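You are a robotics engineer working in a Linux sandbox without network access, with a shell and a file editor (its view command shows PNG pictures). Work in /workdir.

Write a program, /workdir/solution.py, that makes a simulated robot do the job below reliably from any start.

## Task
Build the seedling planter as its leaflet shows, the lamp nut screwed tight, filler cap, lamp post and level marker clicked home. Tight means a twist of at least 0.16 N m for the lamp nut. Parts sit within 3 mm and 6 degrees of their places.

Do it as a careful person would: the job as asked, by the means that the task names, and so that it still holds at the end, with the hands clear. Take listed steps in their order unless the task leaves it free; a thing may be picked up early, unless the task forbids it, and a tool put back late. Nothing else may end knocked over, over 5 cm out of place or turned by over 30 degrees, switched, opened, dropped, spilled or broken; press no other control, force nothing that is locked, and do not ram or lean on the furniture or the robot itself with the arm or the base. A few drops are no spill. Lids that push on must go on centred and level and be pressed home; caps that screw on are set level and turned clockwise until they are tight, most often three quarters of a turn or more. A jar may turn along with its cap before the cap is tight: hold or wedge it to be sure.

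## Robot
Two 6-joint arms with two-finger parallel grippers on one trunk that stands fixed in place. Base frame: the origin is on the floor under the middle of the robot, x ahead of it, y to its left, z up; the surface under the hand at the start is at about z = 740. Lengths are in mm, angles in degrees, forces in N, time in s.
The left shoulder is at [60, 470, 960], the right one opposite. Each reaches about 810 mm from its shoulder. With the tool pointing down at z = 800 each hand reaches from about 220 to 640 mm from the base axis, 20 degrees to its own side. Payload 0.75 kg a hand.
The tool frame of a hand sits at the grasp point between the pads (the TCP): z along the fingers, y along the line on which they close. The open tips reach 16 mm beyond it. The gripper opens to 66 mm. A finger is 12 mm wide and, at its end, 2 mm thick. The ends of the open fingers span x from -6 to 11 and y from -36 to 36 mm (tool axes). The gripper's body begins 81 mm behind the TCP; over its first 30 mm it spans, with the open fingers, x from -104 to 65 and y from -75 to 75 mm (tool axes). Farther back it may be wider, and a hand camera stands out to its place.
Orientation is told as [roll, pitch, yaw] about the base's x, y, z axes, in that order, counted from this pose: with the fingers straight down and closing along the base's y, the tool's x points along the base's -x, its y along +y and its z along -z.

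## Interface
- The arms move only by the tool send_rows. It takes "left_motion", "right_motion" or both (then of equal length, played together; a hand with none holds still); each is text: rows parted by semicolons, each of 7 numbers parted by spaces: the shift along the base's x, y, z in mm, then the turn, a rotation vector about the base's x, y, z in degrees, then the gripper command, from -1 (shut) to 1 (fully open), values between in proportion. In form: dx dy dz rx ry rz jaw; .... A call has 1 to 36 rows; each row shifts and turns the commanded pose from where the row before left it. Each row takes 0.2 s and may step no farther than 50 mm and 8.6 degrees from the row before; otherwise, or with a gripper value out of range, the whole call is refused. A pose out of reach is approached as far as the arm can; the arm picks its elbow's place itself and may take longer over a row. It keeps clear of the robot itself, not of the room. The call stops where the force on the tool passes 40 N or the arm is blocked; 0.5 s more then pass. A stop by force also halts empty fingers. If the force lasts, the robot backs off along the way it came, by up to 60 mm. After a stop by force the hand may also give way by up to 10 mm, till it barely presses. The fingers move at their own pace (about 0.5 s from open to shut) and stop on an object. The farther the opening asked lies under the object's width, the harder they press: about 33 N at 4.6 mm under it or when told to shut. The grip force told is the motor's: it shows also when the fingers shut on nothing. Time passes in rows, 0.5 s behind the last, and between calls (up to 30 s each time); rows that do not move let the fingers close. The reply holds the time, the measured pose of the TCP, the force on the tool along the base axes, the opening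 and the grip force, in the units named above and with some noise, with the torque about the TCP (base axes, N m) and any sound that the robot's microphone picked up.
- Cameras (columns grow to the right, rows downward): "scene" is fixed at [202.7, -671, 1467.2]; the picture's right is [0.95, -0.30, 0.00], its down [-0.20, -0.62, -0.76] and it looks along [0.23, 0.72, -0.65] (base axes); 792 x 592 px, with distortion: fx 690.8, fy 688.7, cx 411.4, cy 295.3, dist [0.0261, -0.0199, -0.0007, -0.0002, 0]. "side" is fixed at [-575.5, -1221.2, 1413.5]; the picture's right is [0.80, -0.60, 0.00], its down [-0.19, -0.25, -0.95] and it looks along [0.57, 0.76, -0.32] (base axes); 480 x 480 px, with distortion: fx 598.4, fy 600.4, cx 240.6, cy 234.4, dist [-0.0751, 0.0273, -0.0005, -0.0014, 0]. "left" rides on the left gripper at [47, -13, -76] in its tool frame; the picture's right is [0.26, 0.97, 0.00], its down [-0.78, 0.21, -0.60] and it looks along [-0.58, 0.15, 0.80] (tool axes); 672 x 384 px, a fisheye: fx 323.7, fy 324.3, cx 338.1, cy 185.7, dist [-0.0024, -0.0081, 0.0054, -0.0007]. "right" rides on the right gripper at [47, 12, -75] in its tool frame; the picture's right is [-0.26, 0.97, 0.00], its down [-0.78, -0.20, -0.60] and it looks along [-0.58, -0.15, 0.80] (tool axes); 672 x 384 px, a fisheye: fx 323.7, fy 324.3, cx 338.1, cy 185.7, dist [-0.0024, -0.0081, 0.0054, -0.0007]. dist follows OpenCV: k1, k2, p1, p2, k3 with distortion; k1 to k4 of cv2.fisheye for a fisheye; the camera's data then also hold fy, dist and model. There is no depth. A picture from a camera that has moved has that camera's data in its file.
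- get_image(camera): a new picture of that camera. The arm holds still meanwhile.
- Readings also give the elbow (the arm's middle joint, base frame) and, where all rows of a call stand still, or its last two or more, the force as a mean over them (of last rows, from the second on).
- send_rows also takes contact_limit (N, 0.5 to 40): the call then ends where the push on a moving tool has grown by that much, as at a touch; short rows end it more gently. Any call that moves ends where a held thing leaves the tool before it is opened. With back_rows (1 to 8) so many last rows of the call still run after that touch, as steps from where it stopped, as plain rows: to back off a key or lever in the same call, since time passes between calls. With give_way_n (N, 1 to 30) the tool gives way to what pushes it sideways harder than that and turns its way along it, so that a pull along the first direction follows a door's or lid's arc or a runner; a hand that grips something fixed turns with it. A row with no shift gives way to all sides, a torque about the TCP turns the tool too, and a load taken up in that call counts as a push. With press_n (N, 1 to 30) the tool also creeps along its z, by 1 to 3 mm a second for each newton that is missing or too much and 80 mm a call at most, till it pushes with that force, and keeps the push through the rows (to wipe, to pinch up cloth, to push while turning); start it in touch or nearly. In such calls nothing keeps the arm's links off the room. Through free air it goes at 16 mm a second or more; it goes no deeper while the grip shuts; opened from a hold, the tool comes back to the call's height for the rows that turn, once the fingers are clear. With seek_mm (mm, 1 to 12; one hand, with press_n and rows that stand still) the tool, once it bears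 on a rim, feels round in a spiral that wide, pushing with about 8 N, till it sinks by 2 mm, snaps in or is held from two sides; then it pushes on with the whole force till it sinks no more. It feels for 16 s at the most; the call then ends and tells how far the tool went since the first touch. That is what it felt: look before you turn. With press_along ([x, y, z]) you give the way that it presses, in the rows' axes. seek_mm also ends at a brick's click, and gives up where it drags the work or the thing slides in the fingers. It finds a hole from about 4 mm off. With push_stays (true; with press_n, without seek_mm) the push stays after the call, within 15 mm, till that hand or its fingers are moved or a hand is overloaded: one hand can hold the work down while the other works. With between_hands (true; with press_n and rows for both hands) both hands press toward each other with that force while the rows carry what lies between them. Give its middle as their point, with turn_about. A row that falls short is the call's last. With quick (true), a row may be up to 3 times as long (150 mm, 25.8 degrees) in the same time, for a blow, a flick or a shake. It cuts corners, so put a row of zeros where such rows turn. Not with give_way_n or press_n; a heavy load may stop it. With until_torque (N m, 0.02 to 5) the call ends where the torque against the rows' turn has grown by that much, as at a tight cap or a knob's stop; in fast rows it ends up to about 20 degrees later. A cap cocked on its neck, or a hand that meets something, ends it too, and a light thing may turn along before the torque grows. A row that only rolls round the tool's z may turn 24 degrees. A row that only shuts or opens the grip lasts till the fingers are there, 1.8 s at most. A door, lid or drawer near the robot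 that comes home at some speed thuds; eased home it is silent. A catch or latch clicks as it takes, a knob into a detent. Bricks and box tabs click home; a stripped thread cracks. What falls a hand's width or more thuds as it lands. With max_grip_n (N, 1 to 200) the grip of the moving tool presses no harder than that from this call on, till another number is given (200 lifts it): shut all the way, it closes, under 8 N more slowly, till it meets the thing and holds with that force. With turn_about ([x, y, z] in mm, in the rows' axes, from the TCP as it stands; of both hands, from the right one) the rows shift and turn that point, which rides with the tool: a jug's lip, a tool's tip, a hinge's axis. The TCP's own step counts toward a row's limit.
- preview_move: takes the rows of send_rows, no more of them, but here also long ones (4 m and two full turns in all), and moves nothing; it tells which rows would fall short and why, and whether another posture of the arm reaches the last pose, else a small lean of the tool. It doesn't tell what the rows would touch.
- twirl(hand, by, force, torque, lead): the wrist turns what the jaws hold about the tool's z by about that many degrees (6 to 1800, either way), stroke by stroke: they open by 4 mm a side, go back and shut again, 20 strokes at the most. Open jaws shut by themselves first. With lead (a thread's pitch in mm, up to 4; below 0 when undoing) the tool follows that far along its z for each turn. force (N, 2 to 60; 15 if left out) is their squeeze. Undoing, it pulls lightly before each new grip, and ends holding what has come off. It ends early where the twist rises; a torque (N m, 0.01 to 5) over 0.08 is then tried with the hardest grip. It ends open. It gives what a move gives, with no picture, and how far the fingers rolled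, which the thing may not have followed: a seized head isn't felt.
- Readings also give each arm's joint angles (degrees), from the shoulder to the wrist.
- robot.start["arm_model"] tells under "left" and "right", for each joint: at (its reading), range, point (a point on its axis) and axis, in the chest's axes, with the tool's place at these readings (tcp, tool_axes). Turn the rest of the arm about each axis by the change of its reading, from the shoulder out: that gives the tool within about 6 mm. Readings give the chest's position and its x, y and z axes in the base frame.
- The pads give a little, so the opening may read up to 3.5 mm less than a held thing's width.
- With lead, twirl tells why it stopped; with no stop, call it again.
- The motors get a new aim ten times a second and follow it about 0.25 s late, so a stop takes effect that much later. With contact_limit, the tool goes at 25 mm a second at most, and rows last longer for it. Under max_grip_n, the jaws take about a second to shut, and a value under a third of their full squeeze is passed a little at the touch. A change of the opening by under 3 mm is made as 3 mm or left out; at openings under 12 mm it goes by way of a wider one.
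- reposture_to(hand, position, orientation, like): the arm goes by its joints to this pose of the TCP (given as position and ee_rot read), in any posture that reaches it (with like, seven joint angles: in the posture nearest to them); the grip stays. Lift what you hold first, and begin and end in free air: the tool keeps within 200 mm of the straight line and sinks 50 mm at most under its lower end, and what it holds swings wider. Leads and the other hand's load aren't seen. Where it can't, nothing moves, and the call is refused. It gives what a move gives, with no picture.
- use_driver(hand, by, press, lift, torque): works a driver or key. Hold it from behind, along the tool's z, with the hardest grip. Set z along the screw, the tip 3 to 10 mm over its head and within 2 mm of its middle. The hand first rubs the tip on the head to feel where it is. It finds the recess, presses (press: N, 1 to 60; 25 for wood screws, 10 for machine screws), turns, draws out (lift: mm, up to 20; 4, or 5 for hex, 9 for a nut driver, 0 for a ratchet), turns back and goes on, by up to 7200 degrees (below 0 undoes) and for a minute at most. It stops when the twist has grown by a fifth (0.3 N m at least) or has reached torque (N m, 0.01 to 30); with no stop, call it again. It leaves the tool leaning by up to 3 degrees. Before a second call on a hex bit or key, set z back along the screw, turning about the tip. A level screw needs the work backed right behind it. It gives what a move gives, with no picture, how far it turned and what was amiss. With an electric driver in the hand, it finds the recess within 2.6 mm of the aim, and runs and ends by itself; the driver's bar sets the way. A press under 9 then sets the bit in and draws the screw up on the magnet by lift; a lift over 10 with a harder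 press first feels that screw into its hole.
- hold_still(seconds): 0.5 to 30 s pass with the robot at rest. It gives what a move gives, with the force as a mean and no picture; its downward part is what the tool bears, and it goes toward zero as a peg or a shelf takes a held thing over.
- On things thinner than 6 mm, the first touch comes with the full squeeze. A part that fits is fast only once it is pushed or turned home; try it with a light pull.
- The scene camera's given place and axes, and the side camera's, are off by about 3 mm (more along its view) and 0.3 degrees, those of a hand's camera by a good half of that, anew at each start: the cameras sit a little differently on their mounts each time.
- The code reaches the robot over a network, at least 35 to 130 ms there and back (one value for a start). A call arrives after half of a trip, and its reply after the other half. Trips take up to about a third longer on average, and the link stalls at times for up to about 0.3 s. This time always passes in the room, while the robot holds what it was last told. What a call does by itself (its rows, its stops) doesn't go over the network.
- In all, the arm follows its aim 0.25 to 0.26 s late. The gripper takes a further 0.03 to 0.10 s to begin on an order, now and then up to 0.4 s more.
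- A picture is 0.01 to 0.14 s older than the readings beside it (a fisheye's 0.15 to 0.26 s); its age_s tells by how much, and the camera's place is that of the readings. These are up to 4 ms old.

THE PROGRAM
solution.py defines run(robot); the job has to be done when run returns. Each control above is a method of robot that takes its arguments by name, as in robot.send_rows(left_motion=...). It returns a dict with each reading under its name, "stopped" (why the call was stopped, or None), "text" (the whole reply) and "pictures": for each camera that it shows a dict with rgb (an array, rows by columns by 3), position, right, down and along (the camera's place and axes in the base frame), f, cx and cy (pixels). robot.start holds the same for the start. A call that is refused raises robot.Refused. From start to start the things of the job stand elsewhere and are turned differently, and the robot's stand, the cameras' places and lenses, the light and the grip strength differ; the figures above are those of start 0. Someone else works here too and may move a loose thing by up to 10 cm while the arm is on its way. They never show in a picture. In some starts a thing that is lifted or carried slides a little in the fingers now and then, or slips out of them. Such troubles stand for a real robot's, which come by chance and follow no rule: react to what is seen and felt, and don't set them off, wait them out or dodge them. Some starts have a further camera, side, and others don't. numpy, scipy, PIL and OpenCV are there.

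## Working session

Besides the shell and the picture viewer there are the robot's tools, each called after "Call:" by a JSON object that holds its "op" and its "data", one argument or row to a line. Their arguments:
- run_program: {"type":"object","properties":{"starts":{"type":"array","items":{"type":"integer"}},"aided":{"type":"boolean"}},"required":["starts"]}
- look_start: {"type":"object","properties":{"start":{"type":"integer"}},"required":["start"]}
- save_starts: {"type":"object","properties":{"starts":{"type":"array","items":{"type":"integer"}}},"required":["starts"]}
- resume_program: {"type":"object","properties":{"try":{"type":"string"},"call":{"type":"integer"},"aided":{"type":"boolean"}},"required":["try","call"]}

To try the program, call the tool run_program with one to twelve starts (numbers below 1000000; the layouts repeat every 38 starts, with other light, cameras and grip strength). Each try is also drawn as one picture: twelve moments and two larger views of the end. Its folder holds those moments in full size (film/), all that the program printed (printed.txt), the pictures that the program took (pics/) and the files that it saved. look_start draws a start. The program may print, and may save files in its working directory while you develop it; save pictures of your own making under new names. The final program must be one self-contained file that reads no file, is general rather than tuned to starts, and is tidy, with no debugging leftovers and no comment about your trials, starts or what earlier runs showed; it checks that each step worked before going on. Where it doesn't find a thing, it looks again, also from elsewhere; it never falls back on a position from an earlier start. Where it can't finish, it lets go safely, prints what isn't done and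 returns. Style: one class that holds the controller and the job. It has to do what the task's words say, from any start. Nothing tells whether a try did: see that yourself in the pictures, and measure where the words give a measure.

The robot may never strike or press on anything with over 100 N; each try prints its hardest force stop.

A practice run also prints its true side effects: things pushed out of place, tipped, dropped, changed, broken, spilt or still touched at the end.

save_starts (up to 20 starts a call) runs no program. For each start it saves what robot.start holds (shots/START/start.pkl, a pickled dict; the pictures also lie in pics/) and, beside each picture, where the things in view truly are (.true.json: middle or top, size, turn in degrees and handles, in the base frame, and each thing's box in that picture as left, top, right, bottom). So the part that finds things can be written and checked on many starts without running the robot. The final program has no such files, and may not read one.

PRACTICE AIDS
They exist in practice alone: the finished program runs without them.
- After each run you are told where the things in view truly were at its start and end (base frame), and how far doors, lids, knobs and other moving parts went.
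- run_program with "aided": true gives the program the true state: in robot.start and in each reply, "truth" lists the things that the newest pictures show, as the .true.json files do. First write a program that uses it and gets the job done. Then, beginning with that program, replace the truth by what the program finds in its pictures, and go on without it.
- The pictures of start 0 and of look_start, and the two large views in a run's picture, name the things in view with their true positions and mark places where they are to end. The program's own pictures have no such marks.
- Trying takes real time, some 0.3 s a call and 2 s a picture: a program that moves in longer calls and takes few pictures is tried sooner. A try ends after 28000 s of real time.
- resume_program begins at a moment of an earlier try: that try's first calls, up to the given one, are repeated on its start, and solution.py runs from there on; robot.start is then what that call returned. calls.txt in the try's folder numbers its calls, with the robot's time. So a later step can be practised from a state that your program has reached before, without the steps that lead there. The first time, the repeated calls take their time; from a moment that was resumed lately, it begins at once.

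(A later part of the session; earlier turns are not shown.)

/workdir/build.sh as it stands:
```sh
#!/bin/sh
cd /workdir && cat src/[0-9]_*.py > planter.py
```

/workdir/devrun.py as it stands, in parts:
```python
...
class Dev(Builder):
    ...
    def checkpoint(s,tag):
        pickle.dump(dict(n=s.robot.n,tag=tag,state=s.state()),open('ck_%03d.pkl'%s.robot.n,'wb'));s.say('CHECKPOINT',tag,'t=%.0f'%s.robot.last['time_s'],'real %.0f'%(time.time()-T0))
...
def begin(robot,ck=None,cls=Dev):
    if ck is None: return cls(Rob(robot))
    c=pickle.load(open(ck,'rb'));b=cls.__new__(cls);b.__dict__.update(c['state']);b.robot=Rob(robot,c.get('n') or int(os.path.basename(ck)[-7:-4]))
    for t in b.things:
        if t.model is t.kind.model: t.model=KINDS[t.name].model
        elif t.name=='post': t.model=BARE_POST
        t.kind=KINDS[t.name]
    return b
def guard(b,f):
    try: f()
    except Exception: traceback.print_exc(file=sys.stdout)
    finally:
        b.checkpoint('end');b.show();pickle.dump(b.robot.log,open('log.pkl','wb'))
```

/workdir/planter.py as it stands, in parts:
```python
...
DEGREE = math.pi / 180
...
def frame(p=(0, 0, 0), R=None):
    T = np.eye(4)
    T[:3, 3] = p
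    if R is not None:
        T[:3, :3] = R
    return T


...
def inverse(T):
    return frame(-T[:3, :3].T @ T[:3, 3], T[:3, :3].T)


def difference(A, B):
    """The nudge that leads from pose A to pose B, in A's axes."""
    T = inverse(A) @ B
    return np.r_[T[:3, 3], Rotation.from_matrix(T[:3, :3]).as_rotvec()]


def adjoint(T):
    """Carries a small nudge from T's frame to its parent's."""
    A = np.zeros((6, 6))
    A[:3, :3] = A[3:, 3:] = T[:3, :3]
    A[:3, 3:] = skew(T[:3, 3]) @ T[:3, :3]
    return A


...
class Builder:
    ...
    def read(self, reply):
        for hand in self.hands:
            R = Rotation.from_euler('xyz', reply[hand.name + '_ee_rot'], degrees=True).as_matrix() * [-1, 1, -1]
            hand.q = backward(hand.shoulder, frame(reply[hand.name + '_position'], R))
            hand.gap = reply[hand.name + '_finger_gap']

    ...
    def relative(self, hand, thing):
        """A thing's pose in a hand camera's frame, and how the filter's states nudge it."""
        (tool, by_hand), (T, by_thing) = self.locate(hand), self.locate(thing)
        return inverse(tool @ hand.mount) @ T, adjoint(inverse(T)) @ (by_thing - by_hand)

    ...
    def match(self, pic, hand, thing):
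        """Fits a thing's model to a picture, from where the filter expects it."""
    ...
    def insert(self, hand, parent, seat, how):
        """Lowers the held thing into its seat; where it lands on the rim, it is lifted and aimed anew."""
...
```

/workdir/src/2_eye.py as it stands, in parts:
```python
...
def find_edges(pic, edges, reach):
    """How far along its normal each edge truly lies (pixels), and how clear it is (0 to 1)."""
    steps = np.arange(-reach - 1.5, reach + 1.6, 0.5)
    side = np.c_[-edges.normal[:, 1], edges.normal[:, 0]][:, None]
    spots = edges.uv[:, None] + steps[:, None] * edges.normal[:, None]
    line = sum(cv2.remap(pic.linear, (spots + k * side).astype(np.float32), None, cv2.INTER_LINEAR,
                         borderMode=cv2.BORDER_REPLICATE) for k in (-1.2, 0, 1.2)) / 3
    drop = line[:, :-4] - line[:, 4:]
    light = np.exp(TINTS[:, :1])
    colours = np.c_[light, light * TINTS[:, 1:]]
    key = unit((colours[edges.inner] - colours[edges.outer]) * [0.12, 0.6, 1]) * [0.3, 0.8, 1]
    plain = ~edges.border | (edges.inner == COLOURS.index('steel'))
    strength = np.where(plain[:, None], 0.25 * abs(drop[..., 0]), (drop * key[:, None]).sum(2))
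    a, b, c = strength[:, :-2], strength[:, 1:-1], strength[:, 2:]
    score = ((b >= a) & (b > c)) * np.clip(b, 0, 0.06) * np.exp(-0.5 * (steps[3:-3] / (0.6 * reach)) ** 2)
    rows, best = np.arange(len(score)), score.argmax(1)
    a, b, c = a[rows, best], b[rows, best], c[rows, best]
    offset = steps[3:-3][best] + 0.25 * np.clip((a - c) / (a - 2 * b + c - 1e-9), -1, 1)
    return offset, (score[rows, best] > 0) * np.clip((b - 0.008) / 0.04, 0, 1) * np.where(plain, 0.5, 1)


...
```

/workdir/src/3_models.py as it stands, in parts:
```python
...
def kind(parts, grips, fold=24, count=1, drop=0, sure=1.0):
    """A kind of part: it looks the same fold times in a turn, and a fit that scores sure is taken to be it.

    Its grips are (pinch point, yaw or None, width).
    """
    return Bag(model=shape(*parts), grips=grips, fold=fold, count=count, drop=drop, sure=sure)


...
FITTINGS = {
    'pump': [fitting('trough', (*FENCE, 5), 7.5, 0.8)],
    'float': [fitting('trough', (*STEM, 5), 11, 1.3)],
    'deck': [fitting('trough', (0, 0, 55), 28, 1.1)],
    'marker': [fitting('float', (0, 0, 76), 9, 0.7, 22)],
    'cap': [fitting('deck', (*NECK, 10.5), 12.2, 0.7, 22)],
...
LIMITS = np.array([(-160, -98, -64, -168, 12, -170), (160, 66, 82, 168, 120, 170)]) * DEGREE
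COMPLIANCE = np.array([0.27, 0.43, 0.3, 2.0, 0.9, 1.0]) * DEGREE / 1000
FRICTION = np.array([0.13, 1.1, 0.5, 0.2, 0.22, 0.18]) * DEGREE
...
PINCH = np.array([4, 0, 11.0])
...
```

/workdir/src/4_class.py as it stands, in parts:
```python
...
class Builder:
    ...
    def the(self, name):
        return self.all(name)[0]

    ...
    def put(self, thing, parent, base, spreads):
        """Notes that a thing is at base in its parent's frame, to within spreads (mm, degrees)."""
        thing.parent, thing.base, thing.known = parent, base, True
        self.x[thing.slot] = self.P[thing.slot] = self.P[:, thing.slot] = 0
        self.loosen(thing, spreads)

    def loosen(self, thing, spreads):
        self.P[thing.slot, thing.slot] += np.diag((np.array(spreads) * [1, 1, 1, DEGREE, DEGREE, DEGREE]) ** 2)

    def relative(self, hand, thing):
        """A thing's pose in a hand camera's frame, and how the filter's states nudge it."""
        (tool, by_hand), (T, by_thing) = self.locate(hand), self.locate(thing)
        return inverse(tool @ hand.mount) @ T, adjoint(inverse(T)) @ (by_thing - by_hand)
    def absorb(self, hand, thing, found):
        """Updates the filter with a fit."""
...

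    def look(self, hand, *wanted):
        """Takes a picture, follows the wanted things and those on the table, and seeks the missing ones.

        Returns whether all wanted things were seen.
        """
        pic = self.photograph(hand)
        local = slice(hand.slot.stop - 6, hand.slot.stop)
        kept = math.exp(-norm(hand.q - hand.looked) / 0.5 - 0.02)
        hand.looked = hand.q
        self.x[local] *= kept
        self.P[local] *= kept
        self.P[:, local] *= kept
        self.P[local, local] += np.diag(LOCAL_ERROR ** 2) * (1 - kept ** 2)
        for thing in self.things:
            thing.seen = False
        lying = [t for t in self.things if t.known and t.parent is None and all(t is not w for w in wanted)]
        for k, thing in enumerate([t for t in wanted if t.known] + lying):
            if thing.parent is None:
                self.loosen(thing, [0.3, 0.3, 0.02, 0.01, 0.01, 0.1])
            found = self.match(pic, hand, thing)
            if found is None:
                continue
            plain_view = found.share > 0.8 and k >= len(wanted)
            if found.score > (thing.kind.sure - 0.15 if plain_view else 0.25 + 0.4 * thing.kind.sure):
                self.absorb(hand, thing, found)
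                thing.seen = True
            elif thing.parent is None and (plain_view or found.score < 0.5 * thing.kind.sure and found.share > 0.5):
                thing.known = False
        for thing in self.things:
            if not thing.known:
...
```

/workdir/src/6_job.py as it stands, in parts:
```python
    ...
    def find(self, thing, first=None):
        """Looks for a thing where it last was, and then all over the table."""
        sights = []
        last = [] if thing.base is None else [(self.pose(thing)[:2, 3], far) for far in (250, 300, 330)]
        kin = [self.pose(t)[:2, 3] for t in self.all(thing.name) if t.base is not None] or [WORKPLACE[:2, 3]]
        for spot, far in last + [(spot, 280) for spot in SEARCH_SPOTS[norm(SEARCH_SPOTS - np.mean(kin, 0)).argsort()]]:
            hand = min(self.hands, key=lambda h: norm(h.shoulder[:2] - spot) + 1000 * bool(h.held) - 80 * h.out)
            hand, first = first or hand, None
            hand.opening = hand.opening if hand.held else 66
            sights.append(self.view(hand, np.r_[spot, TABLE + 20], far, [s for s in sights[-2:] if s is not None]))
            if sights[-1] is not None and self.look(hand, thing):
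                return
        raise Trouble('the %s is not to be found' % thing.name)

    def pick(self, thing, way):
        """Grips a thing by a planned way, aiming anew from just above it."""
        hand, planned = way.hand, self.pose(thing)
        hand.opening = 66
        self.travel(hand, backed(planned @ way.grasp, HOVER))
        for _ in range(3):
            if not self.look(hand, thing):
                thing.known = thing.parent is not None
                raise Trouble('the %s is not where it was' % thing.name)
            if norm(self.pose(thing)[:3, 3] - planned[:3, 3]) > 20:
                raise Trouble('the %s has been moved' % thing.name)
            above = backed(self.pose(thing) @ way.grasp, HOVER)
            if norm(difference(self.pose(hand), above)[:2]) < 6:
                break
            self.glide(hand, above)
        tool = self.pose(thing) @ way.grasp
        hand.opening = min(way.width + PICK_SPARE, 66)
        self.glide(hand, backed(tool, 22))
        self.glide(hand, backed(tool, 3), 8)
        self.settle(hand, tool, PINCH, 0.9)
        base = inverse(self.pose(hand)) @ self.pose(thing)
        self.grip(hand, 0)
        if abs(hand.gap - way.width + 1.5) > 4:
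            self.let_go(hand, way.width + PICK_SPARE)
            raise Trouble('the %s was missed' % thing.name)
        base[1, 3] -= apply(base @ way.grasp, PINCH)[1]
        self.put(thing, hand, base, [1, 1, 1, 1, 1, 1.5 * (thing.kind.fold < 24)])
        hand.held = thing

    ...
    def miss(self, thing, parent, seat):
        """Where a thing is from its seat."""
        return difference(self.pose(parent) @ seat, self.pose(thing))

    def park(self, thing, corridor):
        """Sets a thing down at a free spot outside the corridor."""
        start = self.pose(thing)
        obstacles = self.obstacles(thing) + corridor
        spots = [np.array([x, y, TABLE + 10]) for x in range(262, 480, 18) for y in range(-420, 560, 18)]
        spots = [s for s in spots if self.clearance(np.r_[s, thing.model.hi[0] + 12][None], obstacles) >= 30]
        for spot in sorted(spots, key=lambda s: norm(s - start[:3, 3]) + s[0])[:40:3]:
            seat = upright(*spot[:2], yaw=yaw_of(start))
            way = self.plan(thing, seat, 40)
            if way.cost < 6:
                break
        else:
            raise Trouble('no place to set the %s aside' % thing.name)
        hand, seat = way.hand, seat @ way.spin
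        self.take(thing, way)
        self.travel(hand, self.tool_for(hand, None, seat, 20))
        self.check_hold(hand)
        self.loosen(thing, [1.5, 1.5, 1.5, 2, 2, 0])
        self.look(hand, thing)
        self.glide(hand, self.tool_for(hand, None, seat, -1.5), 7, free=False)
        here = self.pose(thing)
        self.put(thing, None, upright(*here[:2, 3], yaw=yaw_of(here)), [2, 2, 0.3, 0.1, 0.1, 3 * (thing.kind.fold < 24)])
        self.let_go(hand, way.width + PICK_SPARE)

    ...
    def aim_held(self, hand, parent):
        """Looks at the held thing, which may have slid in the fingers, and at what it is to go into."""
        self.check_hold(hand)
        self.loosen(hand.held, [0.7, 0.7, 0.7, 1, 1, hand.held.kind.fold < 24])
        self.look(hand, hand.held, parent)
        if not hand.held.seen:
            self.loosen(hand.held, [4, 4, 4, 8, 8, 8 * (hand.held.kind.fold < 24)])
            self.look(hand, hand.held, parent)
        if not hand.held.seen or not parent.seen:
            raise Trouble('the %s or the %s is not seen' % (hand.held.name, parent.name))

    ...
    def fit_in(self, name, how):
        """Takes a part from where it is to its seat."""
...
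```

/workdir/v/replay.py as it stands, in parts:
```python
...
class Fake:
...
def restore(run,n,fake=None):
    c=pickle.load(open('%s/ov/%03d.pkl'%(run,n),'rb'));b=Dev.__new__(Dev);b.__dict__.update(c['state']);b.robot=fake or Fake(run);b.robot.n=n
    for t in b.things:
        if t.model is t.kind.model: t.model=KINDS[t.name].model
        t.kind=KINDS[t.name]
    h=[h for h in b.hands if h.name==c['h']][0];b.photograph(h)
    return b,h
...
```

View /workdir/start0/pics/000_scene.png

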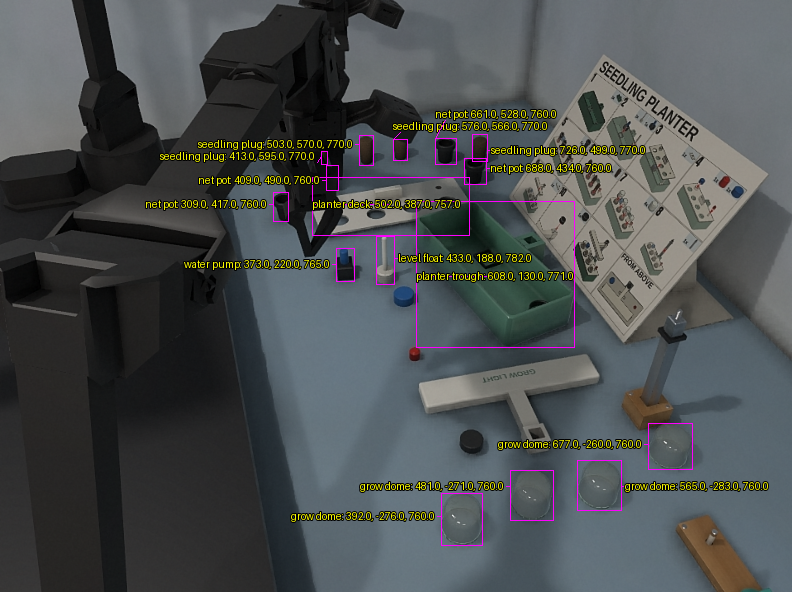

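```bash
cd /workdir && cat dbg.py v/replay.py v/zz.py v/dry.py v/m.py; ls runs runs/011_start1; tail -60 runs/011_start1/printed.txt | cut -c1-260
```

```text
"""debug helpers: overlay of fits"""
import planter
from planter import *
np.set_printoptions(precision=2,suppress=True,linewidth=200)
def overlay(pic,fits,scale=1.5,gamma=.75,text=''):
    im=cv2.resize((255*(np.clip(pic.rgb[:,:,::-1]-3,0,255)/255.)**gamma).astype(np.uint8),None,fx=scale,fy=scale,interpolation=cv2.INTER_CUBIC)
    for name,f,ok in fits:
        e=f.edges
        for u,b in zip((e.uv+.5)*scale-.5,e.border):
            im[int(np.clip(round(u[1]),0,im.shape[0]-1)),int(np.clip(round(u[0]),0,im.shape[1]-1))]=((0,255,0) if b else (0,255,255)) if ok else (0,0,255)
        c=e.uv.mean(0)*scale;cv2.putText(im,'%s %.2f %.2f'%(name[:4],f.support,f.contrast),(int(c[0])-30,int(e.uv[:,1].max()*scale)+10),0,.36,(255,255,0) if ok else (0,0,255),1)
    cv2.putText(im,text,(5,15),0,.5,(0,255,255),1)
    return im
def fmt(T): return '(%.1f,%.1f,%.1f y%.1f l%.1f)'%(*T[:3,3],yaw_of(T),lean_of(T))
"""offline re-look: usage run call... ; uses saved state before/after"""
import sys;sys.path.insert(0,'/workdir')
from devrun import *
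import glob
from PIL import Image
class Fake:
    def __init__(s,run):
        s.run=run;s.log={l['n']:l for l in pickle.load(open(run+'/log.pkl','rb'))};s.n=0
        files=sorted([f for f in glob.glob(run+'/pics/*.png') if 'left' in f or 'right' in f],key=lambda f:int(os.path.basename(f).split('_')[0]))
        calls=[n for n in sorted(s.log) if s.log[n]['name']=='get_image' and s.log[n]['kw']['camera'] in('left','right')]
        s.files=dict(zip(calls,files[-len(calls):]))
    def get_image(s,camera):
        l=s.log[s.n];p=dict(l['pic'][camera]);assert camera in s.files[s.n]
        p['rgb']=np.array(Image.open(s.files[s.n]).convert('RGB'));return {'pictures':{camera:p}}
def restore(run,n,fake=None):
    c=pickle.load(open('%s/ov/%03d.pkl'%(run,n),'rb'));b=Dev.__new__(Dev);b.__dict__.update(c['state']);b.robot=fake or Fake(run);b.robot.n=n
    for t in b.things:
        if t.model is t.kind.model: t.model=KINDS[t.name].model
        t.kind=KINDS[t.name]
    h=[h for h in b.hands if h.name==c['h']][0];b.photograph(h)
    return b,h
def zoom(pic,uv,size=360,gain=1.5,extra=None,pad=.65):
    c=(uv.min(0)+uv.max(0))/2;h=np.ptp(uv,axis=0).max()*pad;k=size/2/h
    im=cv2.warpAffine((255*np.clip(pic.rgb[:,:,::-1]/255*gain,0,1)**.8).astype(np.uint8),np.array([[k,0,size/2-k*c[0]],[0,k,size/2-k*c[1]]]),(size,size),flags=cv2.INTER_CUBIC)
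    for u in (uv-c)*k+size/2: cv2.circle(im,(int(round(u[0])),int(round(u[1]))),1,(0,0,255),-1)
    if extra is not None:
        for u in (extra-c)*k+size/2: cv2.circle(im,(int(round(u[0])),int(round(u[1]))),1,(0,255,0),-1)
    return im
"""zz.py run n:name[:k] ... zoom on fitted things"""
import sys;sys.path.insert(0,'/workdir')
from v.replay import *
import v.m as M
run=glob.glob('runs/%s_*'%sys.argv[1])[0];F=Fake(run);out=[];size=int(os.environ.get('S',600))
for a in sys.argv[2:]:
    n,name,*k=a.split(':');b,h=restore(run,int(n),F)
    t=b.all(name)[int(k[0])] if k else h.held if h.held and h.held.name==name else min([t for t in b.all(name) if t.base is not None],key=lambda t:norm(b.relative(h,t)[0][:3,3]))
    pose=b.relative(h,t)[0];free=b.pic.free
    e=visible_edges(b.pic,t.model,pose,[(o.model,b.relative(h,o)[0]) for o in b.things if o.known and o is not t]);o,c=find_edges(b.pic,e,4)
    im=zoom(b.pic,e.uv,size,float(os.environ.get('G',1.3)),extra=(e.uv+o[:,None]*e.normal)[c>.05],pad=float(os.environ.get('P',.8)));cv2.putText(im,a,(5,15),0,.5,(0,255,255));out.append(im)
    if h.held is t: print(a,fmt(b.pose(t)),'in tool',(t.base@nudge(b.x[t.slot]))[:3,3],'nudge',b.x[t.slot]/[1,1,1,DEGREE,DEGREE,DEGREE])
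M.montage(out,'v/a.png',min(len(out),1800//size))
"""kinematic dry run: dry.py [-v] layouts..."""
import sys;sys.path.insert(0,'/workdir')
from dbg import *
import pickle,time,traceback
PO=pickle.load(open('/workdir/v/poses.pkl','rb'))
def layout(k):
    P=dict(PO[k]);P['post']=[upright(686,-296 if k else -194)]
    if 'nut' in P and P['nut'][0][1,3]>0: del P['nut']
    for n in('cap','nut'):
        j=k
        while n not in P:
            j=(j+1)%38;c=PO[j].get(n)
            if c and c[0][1,3]<200 and min(distance(KINDS[m].model.parts,apply(inverse(T),c[0][:3,3]+[0,0,9])[None])[0] for m in P for T in P[m])>45: P[n]=c
    return P
class R:
    def __init__(s,st): s.start=st
class Dry(Builder):
    def __init__(s,k,v):
        super().__init__(R(pickle.load(open('/workdir/shots/%d/start.pkl'%k,'rb'))));s.v=v;s.t=0;s.pics=0;s.notes=[];s.worst=99;s.parks=0
        for n,Ts in layout(k).items():
            for t,T in zip(s.all(n),Ts): s.put(t,None,T,[0]*6)
        s.floor=0;tr=s.pose(s.the('trough'));s.fixtures.append((LEAFLET,upright(max(tr[0,3]+110,705),tr[1,3])))
        for h,o in zip(s.hands,(2.5,2.5)): s.x[h.slot.start+4]=o*DEGREE
    def send(s,h,aims,**k): s.t+=.2*len(aims)+.6;return True
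    def drive(s,h,path,free=True,**k):
        s.t+=.2*len(path)+1;h.q=np.array(path[-1])
        if min(q[4] for q in path)<6*DEGREE or max(abs(q[5]) for q in path)>178*DEGREE: s.notes.append('LIMIT')
        return True
    def grip(s,h,o): h.opening=o;h.gap=max(o,getattr(s,'w',0)-1);s.t+=1.2
    def look(s,h,*w,**k):
        s.pics+=1
        for t in w: t.seen=True
        return True
    def push(s,h,*a): s.t+=3;return True
    def park(s,t,*a): s.parks+=1;return super().park(t,*a)
    def pick(s,t,w):
        s.w=w.width;T=s.pose(t)@w.grasp
        if s.v: print('PICK',t.name,fmt(s.pose(t)),w.hand.name,'cost %.1f tilt %.0f'%(w.cost,180-lean_of(T)),(s.joints(w.hand,T)/DEGREE).round(0))
        s.notes.append('%s%s%.0f/%.0f'%(t.name[:3],w.hand.name[0].upper(),w.cost,180-lean_of(T)));return super().pick(t,w)
    def let_go(s,h,o):
        if s.v: print('   drop',fmt(s.pose(h.held)),(h.q/DEGREE).round(0))
        return super().let_go(h,o)
def one(a):
    k,v=a;b=Dry(k,v);t=time.time()
    try: b.job()
    except Exception as e:
        b.notes.append('\n   FAIL '+(repr(e) if isinstance(e,Trouble) and not v else traceback.format_exc()))
    return '%d t=%d pics=%d cpu=%.0f %s'%(k,b.t,b.pics,time.time()-t,' '.join(b.notes))
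if __name__=='__main__':
    v='-v' in sys.argv;ks=[int(a) for a in sys.argv[1:] if a!='-v'] or range(38)
    import multiprocessing as mp
    for r in (map if v else mp.Pool(2).imap)(one,[(k,v) for k in ks]): print(r,flush=True)
import sys,cv2,numpy as np
def montage(files,out,cols=2,scale=1,gamma=1.0):
    ims=[]
    for f in files:
        im=cv2.imread(f) if isinstance(f,str) else f
        if scale!=1: im=cv2.resize(im,None,fx=scale,fy=scale,interpolation=cv2.INTER_CUBIC if scale>1 else cv2.INTER_AREA)
        if gamma!=1: im=(255*(im/255.)**gamma).astype(np.uint8)
        if isinstance(f,str): cv2.putText(im,f.split('/')[-1][:-4],(5,15),0,.5,(0,255,255),1)
        ims.append(im)
    h=max(i.shape[0] for i in ims);w=max(i.shape[1] for i in ims)
    ims=[cv2.copyMakeBorder(i,0,h-i.shape[0],0,w-i.shape[1],0) for i in ims]
    while len(ims)%cols: ims.append(np.zeros_like(ims[0]))
    cv2.imwrite(out,np.vstack([np.hstack(ims[i:i+cols]) for i in range(0,len(ims),cols)]))
if __name__=='__main__':
    montage(sys.argv[5:],sys.argv[1],int(sys.argv[2]),float(sys.argv[3]),float(sys.argv[4]))
runs:
003_start1
004_start1
005_start1
006_start1
007_start1
008_start1
009_start1
010_start1
011_start1

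runs/011_start1:
calls.txt
ck_111.pkl
ck_121.pkl
film
film.png
log.pkl
ov
pics
printed.txt
solution.py
#88    drive l 4 mv [ 0.   2.1  0.5 -0.1 -2.8  0.2] err [-0.03 -0.12  0.04  0.12  0.05 -0.27] tcp [0.  0.1 0.8] 
#89    drive l 1 mv [ 0.   0.5  0.  -0.1 -0.5  0.3] err [-0.01  0.02  0.03  0.06  0.05 -0.21] tcp [-0.3  0.3 -0.3] 
#90  grip 0 gap 12.6 F 33.3
#91    drive l 3 mv [ 0.  -2.5 -0.5  0.   3.  -0. ] err [ 0.03  0.35 -0.17  0.05  0.13  0.01] tcp [ 0.1  0.5 -2.1] C F[-1.2, 1.4, -8.4] gap 12.6
#92    drive l 5 mv [-4.4 -7.1 13.   0.1 -6.1 -4.6] err [ 0.01  0.13 -0.27  0.14  0.38  0.06] tcp [0.5 0.1 0.1] 
#93  look l pump[0.98/0.57/52] d=[-1.1  0.4  0.4 -0.4  1.5  0.3]
#94    drive l 5 mv [-0.6  3.3 -0.3  1.5 -2.3 -1.4] err [ 0.05 -0.26 -0.13 -0.32  0.03  0.17] tcp [ 0.8 -1.4  2.3] C F[-7.6, 10.5, 9.2] gap 12.6
#95  grip 32 gap 31.7 F 0.1
#96    drive l 5 mv [-0.1 -5.4 -1.5 -0.1  7.   0.1] err [-0.    0.14 -0.2  -0.24  0.1   0.05] tcp [-0.1 -0.9 -0.2] C F[0.1, 0.8, -9.2] gap 31.7
#96 PICK trough (384.4,63.6,740.1 y-162.5 l0.1) left cost 0.2 tilt 10 [-41.  41. -10.  10.  52. -65.]
#97    drive l 15 mv [  6.7  12.3 -25.4   8.9   7.2 -83.5] err [-0.1  -0.07  0.23  0.14 -0.26 -0.19] tcp [-0.5 -0.3 -0.4] 
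#98  look l trough[1.00/0.88/37] d=[-0.  -0.1  0.  -0.  -0.  -0. ]
#99    drive l 4 mv [ 0.6  3.1  0.   0.1 -2.9  0.1] err [ 0.01  0.03 -0.13  0.06 -0.17  0.04] tcp [ 1.1 -0.7  0.5] 
#100    drive l 4 mv [ 0.3  2.1  0.2  0.2 -2.  -0.2] err [-0.04 -0.01  0.31 -0.04  0.09 -0.13] tcp [-1.9  1.  -1.5] 
#101    drive l 1 mv [ 0.1  0.4 -0.3  0.1 -0.4  0.1] err [-0.04  0.07 -0.3   0.22  0.24 -0.09] tcp [ 0.9 -0.3  0.9] 
#102    drive l 1 mv [ 0.  -0.1  0.3 -0.2 -0.2  0.1] err [-0.01  0.01 -0.26  0.12  0.1  -0.09] tcp [ 1.2 -0.6  1.3] 
#103    drive l 1 mv [ 0.  -0.   0.3 -0.1 -0.1  0.1] err [ 0.02 -0.06 -0.04  0.06 -0.17  0.04] tcp [ 1.  -0.4  0.9] 
#104    drive l 1 mv [-0.   0.1  0.  -0.1  0.2 -0. ] err [ 0.01 -0.01  0.04 -0.09  0.08 -0.3 ] tcp [-0.4  0.3 -0.1] 
#105  grip 0 gap 5.8 F 33.0
#106    drive l 7 mv [ -3.1  13.6 -26.6  -2.8  10.7  17.5] err [ 1.66 -0.24  0.45  0.79  0.11  0.69] tcp [11.7 16.2  0.3] C F[-16.9, 26.2, 2.8] gap 5.8
#107    drive l 1 mv [-3.3  0.5 -0.9 -1.6 -0.2 -1.4] err [ 1.43 -0.04  0.04  1.07  0.12  0.99] tcp [12.3 13.7  0.5] C F[-10.6, 20.6, 3.3] gap 5.8
#108  grip 30 gap 30.2 F 1.6
#109    drive l 5 mv [-0.5 -4.8  0.6 -0.1  4.3  0. ] err [ 0.01  0.13  0.1  -0.12 -0.37 -0.06] tcp [ 0.2 -0.6 -1.7] C F[9.4, -9.7, -5.6] gap 29.9
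#110    drive l 8 mv [-12.1 -14.8  12.4  -6.5   9.7 -10.6] err [ 0.01  0.07  0.27  0.1  -0.27  0.18] tcp [ 0.2  0.5 -2. ] 
#111  look l trough[0.88/0.65/191] d=[ 0.1 -0.6 -0.1  0.  -0.  -0.5]
trough(391.5,20.3,739.9 y178.6 l0.1); deck(541.9,276.7,739.7 y4.8 l0.0); head(527.3,-290.6,740.2 y179.6 l0.0); post(679.8,-298.8,739.9 y-0.7 l0.2); pump(334.8,172.7,740.0 y66.1 l0.0); pot(335.7,299.9,739.8 y0.0 l0.0); pot(590.4,397.6,739.7 y-0.0 l0.0); pot(483
left off [ 0.05 -0.05  0.23  0.04  2.65  0.64] sag [ 0.    0.01 -0.05 -0.03 -0.01  0.  ] shift [ 3.89 -1.32  0.33] lag [-0.08 -0.16 -0.05 -0.58 -0.28 -0.3   0.12  1.16  0.3   0.09  0.17  0.13]
right off [ 0.02  0.35 -0.08 -0.81  1.93 -1.9 ] sag [ 0.   -0.   -0.06  0.08 -0.16  0.  ] shift [-2.4  -0.56  2.02] lag [-0.08 -0.15 -0.07 -0.59 -0.25 -0.3   0.12  1.02  0.32  0.08  0.18  0.17]
#111 CHECKPOINT trough t=204 real 211
#111 PICK pump (334.8,172.7,740.0 y66.1 l0.0) left cost 0.3 tilt 10 [-51.  24.  24.  12.  32. -51.]
#112    drive l 8 mv [  6.3 -18.9  48.6   9.9 -36.7   8. ] err [ 0.23 -0.03 -0.06  0.03 -0.09  0.1 ] tcp [1.7 0.5 0.5] 
#113  look l pump[1.00/0.78/97] d=[ 0.2 -0.3  0.  -0.  -0.   0. ]
#114    drive l 4 mv [ 0.3  4.3  0.   0.9 -4.2 -0.7] err [-0.1   0.25  0.17  0.04 -0.02 -0.03] tcp [-1.6  0.9 -2.5] 
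#115    drive l 4 mv [ 0.4  2.7 -0.3  0.6 -2.8 -0.5] err [-0.04 -0.13 -0.09 -0.25 -0.14 -0.04] tcp [ 0.3 -1.7  1.3] 
#116    drive l 1 mv [ 0.1  0.6  0.   0.4 -0.3 -0.1] err [ 0.06  0.07  0.09 -0.22 -0.25 -0.01] tcp [-0.2  0.  -0.8] 
#117  grip 0 gap 12.6 F 32.7
#118    drive l 3 mv [ 0.  -3.1 -0.5 -0.9  3.5  1.1] err [ 0.18  0.07  0.29 -0.33 -0.27  0.49] tcp [-0.6  1.4 -1.7] C F[-2.4, 0.9, -9.6] gap 12.6
#119    drive l 19 mv [ -0.5  35.3 -68.5 -14.8  31.4  75.7] err [-0.03 -0.08 -0.13 -0.09  0.51  0.  ] tcp [-1.1  0.4  1.2] 
#120  look l !pump[0.43/0.17/53] d=[ 0.8 -0.8 -0.1  0.1 -0.1 -0. ] trough[0.62/0.70/64] d=[-0.1 -0.4 -0.   0.  -0.   0. ] LOST dome
#121  look l !pump[0.39/0.27/74] d=[ 0.  -0.  -0.1  0.  -0.  -0. ] trough[0.72/0.63/67] d=[ 0.  0.  0. -0. -0.  0.]
Traceback (most recent call last):
  File "/workdir/devrun.py", line 74, in guard
    try: f()
         ~^^
  File "solution.py", line 9, in f
    t=b.the(n);how=FITTINGS[n][0];b.fit_in(n,how);b.miss(t,t.parent,how.seat);b.checkpoint(n)
                                  ~~~~~~~~^^^^^^^
  File "/workdir/planter.py", line 1341, in fit_in
    self.insert(hand, parent, seat, how)
    ~~~~~~~~~~~^^^^^^^^^^^^^^^^^^^^^^^^^
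  File "/workdir/planter.py", line 1292, in insert
    self.aim_held(hand, parent)
    ~~~~~~~~~~~~~^^^^^^^^^^^^^^
  File "/workdir/planter.py", line 1286, in aim_held
    raise Trouble('the %s or the %s is not seen' % (hand.held.name, parent.name))
planter.Trouble: the pump or the trough is not seen
#121 CHECKPOINT end t=220 real 239
trough(391.4,20.4,740.0 y178.7 l0.1); deck(541.7,276.9,739.7 y4.7 l0.0); head(527.3,-290.6,740.2 y179.6 l0.1); post(679.8,-298.8,739.9 y-0.7 l0.2); pump(435.2,-9.5,769.6 y-1.4 l0.3); pot(335.7,299.9,739.8 y-0.0 l0.1); pot(590.3,397.5,739.7 y-0.0 l0.0); pot(483
left off [ 0.08 -0.14  0.4   0.06  2.56  0.66] sag [ 0.    0.02 -0.06  0.02 -0.02  0.  ] shift [ 3.83 -1.72  0.29] lag [-0.08 -0.16 -0.05 -0.53 -0.28 -0.3   0.1   1.1   0.32  0.08  0.17  0.12]
right off [ 0.02  0.36 -0.07 -0.81  1.92 -1.9 ] sag [ 0.   -0.   -0.06  0.08 -0.16  0.  ] shift [-2.44 -0.56  2.08] lag [-0.08 -0.15 -0.07 -0.59 -0.25 -0.3   0.12  1.02  0.32  0.08  0.18  0.17]
```

```bash
cd /workdir && ls runs/011_start1/ov | tail; python v/m.py v/a.png 2 0.9 1 runs/011_start1/ov/120.jpg runs/011_start1/ov/121.jpg; ls v; ls start0/pics
```

```text
098.jpg
098.pkl
111.jpg
111.pkl
113.jpg
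113.pkl
120.jpg
120.pkl
121.jpg
121.pkl
a.jpg
a.png
a1.py
b.jpg
b.png
b1.pkl
b1.py
b2.pkl
b2.py
c1.pkl
c1.py
c2.py
c3.pkl
c3.py
c4.pkl
c4.py
col.py
comp.py
dry.py
dry.txt
fing.py
g1.py
g2.py
hand.py
k1.py
k2.py
k3.py
k4.py
k5.py
k6.py
k7.py
k8.py
k9.py
lag.py
lay.py
layouts.pkl
m.py
mounts.npy
o00.png
o01.png
o02.png
o03.png
o04.png
o05.png
o06.png
o07.png
o08.png
o09.png
o10.png
o11.png
o12.png
o13.png
o14.png
o15.png
o16.png
o17.png
o18.png
o19.png
o20.png
o21.png
o22.png
o23.png
o24.png
o25.png
o26.png
o27.png
o28.png
o29.png
o30.png
o31.png
o32.png
o33.png
o34.png
o35.png
o36.png
o37.png
poses.pkl
poses.py
replay.py
sheet0.jpg
sheet12.jpg
sheet18.jpg
sheet24.jpg
sheet30.jpg
sheet36.jpg
sheet6.jpg
stats.py
t.py
t1.py
t2.py
t3.py
t4.py
t5.py
t6.py
t7.pkl
t7.py
t8.py
t9.py
top.py
z.py
zz.py
000_left.json
000_left.png
000_right.json
000_right.png
000_scene.json
000_scene.png
000_side.json
000_side.png
```

View /workdir/v/a.png

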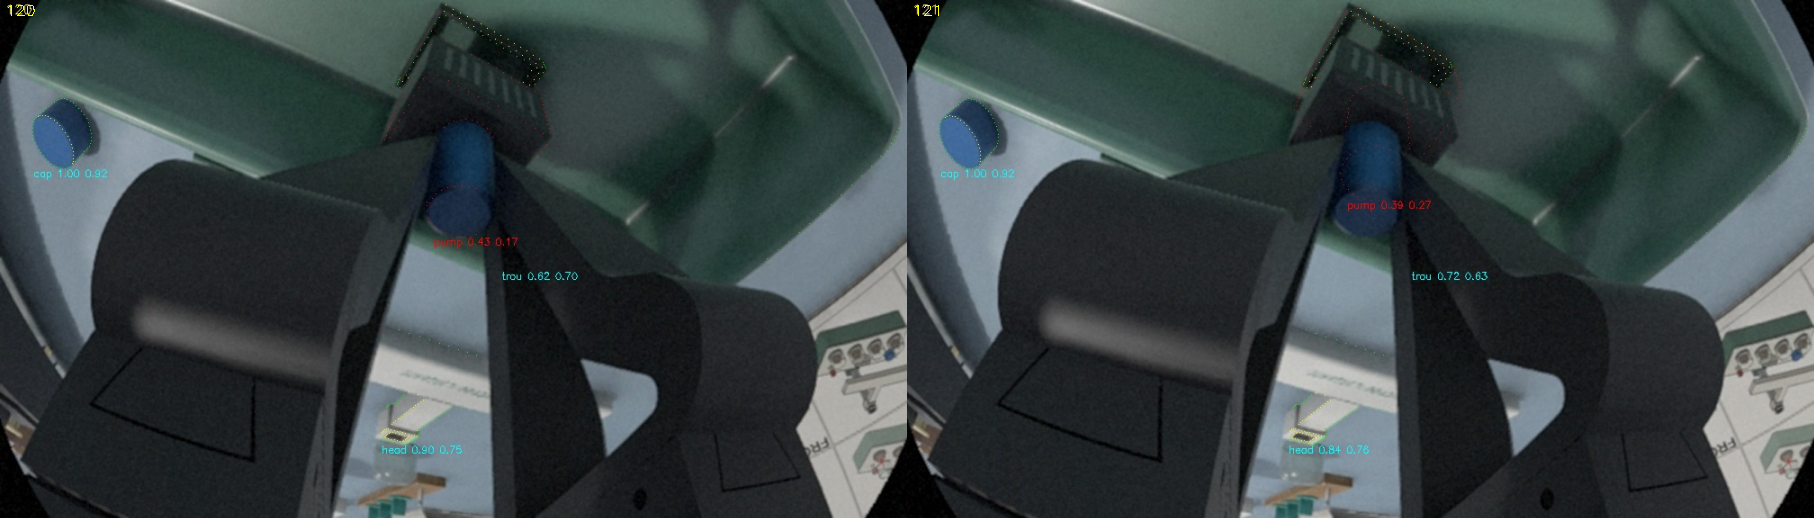

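```bash
cd /workdir && G=2.6 P=1.0 S=800 python v/zz.py 011 120:pump 121:pump
```

```text
120:pump (435.2,-9.5,769.7 y-1.4 l0.3) in tool [10.03  0.12 46.66] nudge [0. 0. 0. 0. 0. 0.]
121:pump (435.2,-9.5,769.6 y-1.4 l0.3) in tool [10.03  0.12 46.66] nudge [0. 0. 0. 0. 0. 0.]
```

View /workdir/v/a.png

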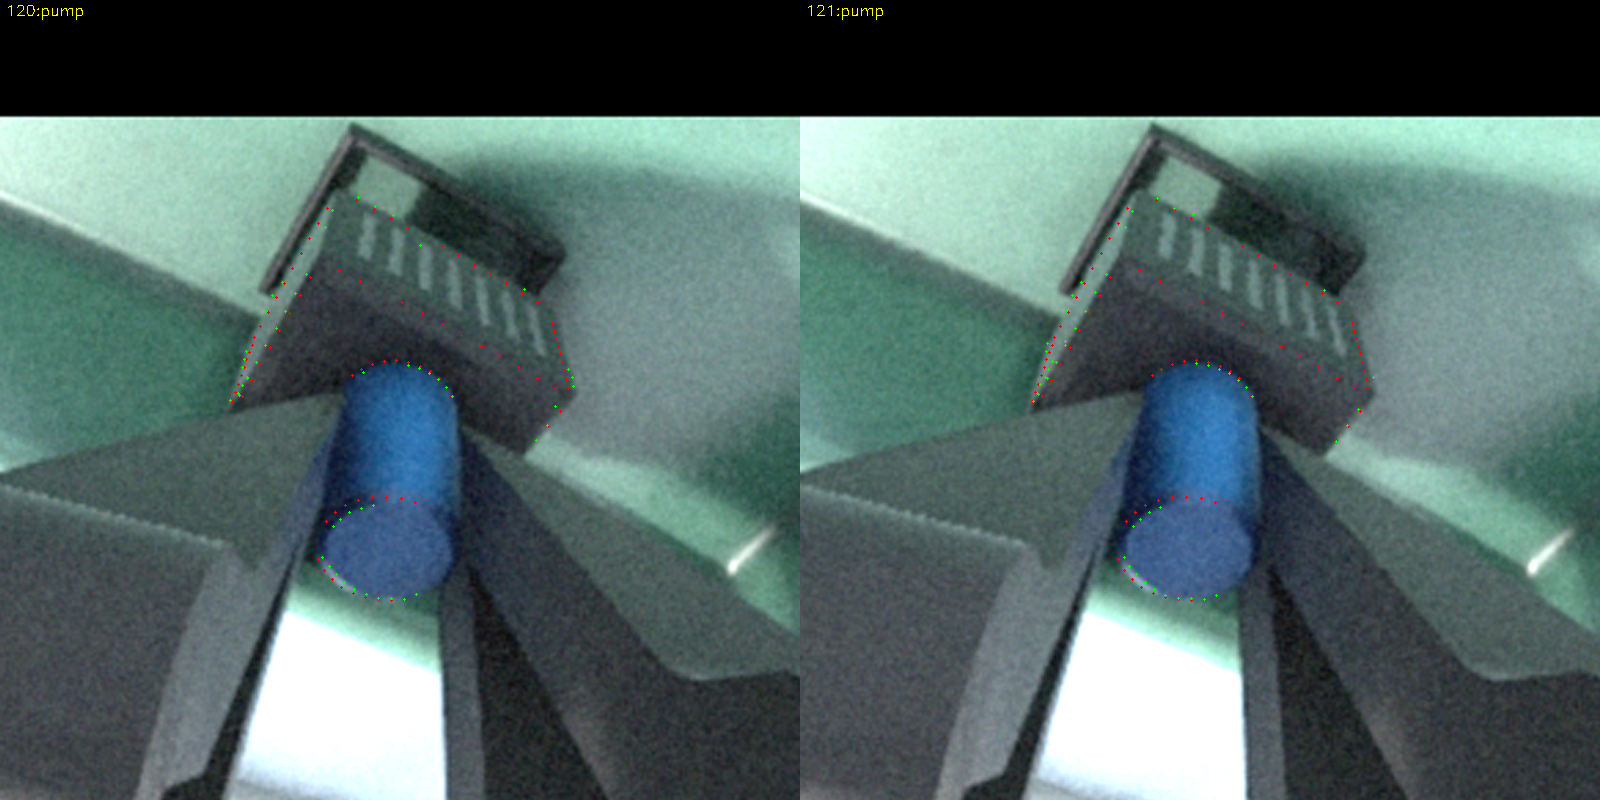

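```bash
cd /workdir && python - <<'E'
import re
p='src/2_eye.py';s=open(p).read()
s=s.replace("""    strength = np.where(plain[:, None], 0.25 * abs(drop[..., 0]), (drop * key[:, None]).sum(2))
""","""    # Among other parts the shade washes colours out, so there the step in brightness counts by itself too.
    shaded = 0.2 * drop[..., 0] * np.sign(key[:, :1]) * (edges.outer[:, None] > 0)
    strength = np.where(plain[:, None], 0.25 * abs(drop[..., 0]), np.maximum((drop * key[:, None]).sum(2), shaded))
""")
open(p,'w').write(s)
E
./build.sh; cat > v/t10.py <<'E'
import sys;sys.path.insert(0,'/workdir')
from v.replay import *
run=glob.glob('runs/%s_*'%sys.argv[1])[0];F=Fake(run)
for n in map(int,sys.argv[2:]):
    b,h=restore(run,n,F)
    for t in b.things:
        if t.known:
            f=b.match(b.pic,h,t)
            if f: print(n,t.name,'%.2f %.2f %d share %.2f'%(f.support,f.contrast,f.count,f.share),(difference(b.relative(h,t)[0],f.pose)/[1,1,1,DEGREE,DEGREE,DEGREE]).round(1))
E
python v/t10.py 011 120 121;  G=2.6 P=.6 S=900 python v/zz.py 011 120:trough 120:pump
```

```text
120 trough 0.70 0.67 66 share 0.21 [ 0.1 -0.   0.1  0.  -0.1  0. ]
120 head 0.90 0.76 63 share 0.46 [0. 0. 0. 0. 0. 0.]
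120 pump 0.58 0.17 53 share 0.68 [ 0.5  0.4 -0.1 -0.1 -0.1  0.4]
120 cap 1.00 0.92 58 share 1.00 [-0.1 -0.1  0.1 -0.   0.   0. ]
121 trough 0.72 0.67 64 share 0.21 [ 0.1 -0.   0.1 -0.  -0.   0.1]
121 head 0.83 0.76 63 share 0.46 [-0. -0.  0.  0.  0.  0.]
121 pump 0.38 0.26 74 share 0.82 [-2.8  8.2 -3.8  1.6  1.2 -0.2]
121 cap 1.00 0.92 58 share 1.00 [-0. -0.  0. -0.  0. -0.]
120:pump (435.2,-9.5,769.7 y-1.4 l0.3) in tool [10.03  0.12 46.66] nudge [0. 0. 0. 0. 0. 0.]
```

View /workdir/v/a.png

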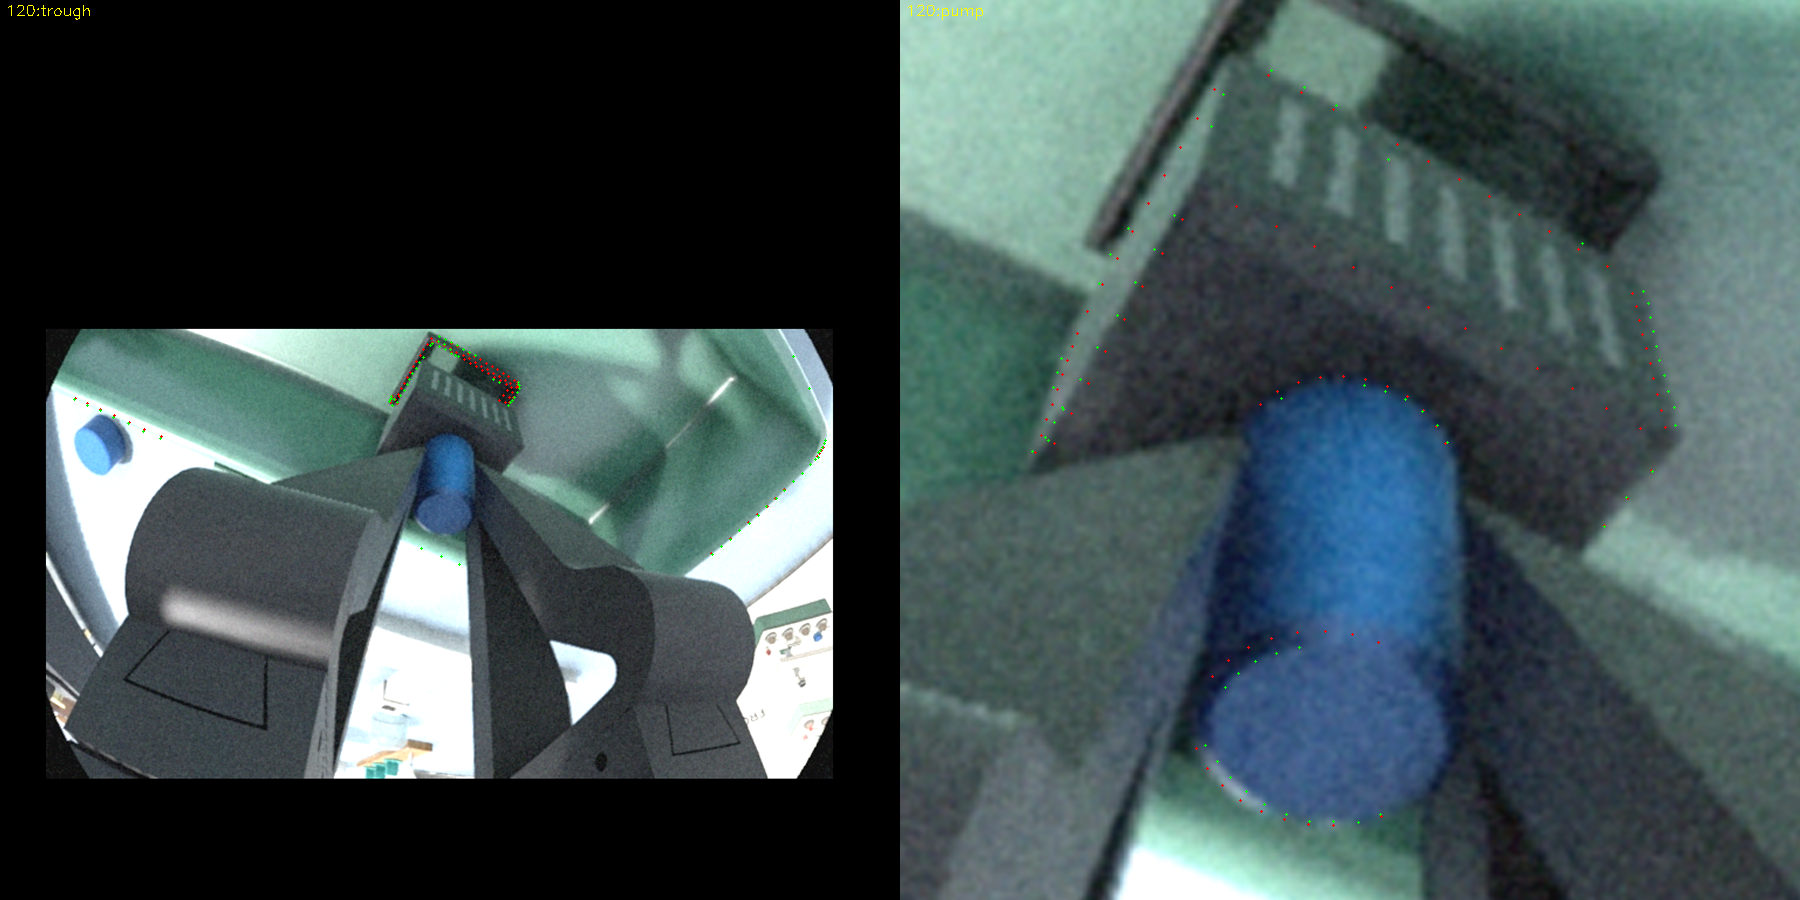

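```bash
cd /workdir && python - <<'E'
p='src/4_class.py';s=open(p).read()
s=s.replace('''    def loosen(self, thing, spreads):
        self.P[thing.slot, thing.slot] += np.diag((np.array(spreads) * [1, 1, 1, DEGREE, DEGREE, DEGREE]) ** 2)
''','''    def loosen(self, thing, spreads):
        """Adds doubt to a thing's pose: in its own axes, but for a held thing in the tool's, about the pinch."""
        about = inverse(thing.base) @ frame(PINCH) if hasattr(thing.parent, 'shoulder') else np.eye(4)
        A = adjoint(about) * np.array(spreads) * [1, 1, 1, DEGREE, DEGREE, DEGREE]
        self.P[thing.slot, thing.slot] += A @ A.T
''')
s=s.replace('''    def look(self, hand, *wanted):
''','''    def follow_held(self, pic, hand):
        """Fits the held thing: where it was gripped, or else wherever it may have slid between the pads."""
        thing = hand.held
        self.loosen(thing, [0.6, 0.2, 0.6, 0.3, 0.8, 0.3])
        found, tight = self.match(pic, hand, thing), self.P.copy()
        if found is None or found.score < 1.1:
            self.loosen(thing, [4, 0.5, 5, 1, 8, 1])
            slid = self.match(pic, hand, thing)
            if slid and slid.score > max(0.6, found.score + 0.12 if found else 0):
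                found = slid
            else:
                self.P = tight
        if found and found.score > 0.45:
            self.absorb(hand, thing, found)
            thing.seen = True

    def look(self, hand, *wanted):
''')
s=s.replace('''        for k, thing in enumerate([t for t in wanted if t.known] + lying):
            if thing.parent is None:
''','''        for k, thing in enumerate([t for t in wanted if t.known] + lying):
            if thing is hand.held:
                self.follow_held(pic, hand)
                continue
            if thing.parent is None:
''')
open(p,'w').write(s)
p='src/6_job.py';s=open(p).read()
s=s.replace('''        self.loosen(hand.held, [0.7, 0.7, 0.7, 1, 1, hand.held.kind.fold < 24])
        self.look(hand, hand.held, parent)
        if not hand.held.seen:
            self.loosen(hand.held, [4, 4, 4, 8, 8, 8 * (hand.held.kind.fold < 24)])
            self.look(hand, hand.held, parent)
        if not hand.held.seen or not parent.seen:
''','''        if not self.look(hand, hand.held, parent):
''')
s=s.replace('''        self.loosen(thing, [1.5, 1.5, 1.5, 2, 2, 0])
        self.look(hand, thing)
''','''        self.look(hand, thing)
''')
s=s.replace("self.put(thing, hand, base, [1, 1, 1, 1, 1, 1.5 * (thing.kind.fold < 24)])","self.put(thing, hand, base, [1, 0.5, 1, 0.8, 1, 1.2])")
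open(p,'w').write(s)
p='src/3_models.py';s=open(p).read()
s=s.replace("0.3, 2.0, 0.9, 1.0]) * DEGREE / 1000","0.3, 2.0, 0.9, 1.0]) * DEGREE / 1000")
open(p,'w').write(s)
E
./build.sh; cat > solution.py <<'E'
import sys;sys.path.insert(0,'/workdir')
from devrun import *
def run(robot):
    b=begin(robot,'/workdir/runs/011_start1/ck_111.pkl');b.verbose=2
    def f():
        for n in ('pump','float','deck'):
            t=b.the(n);how=FITTINGS[n][0];b.fit_in(n,how);b.miss(t,t.parent,how.seat);b.checkpoint(n)
    guard(b,f)
E
```

```text
(no output)
```

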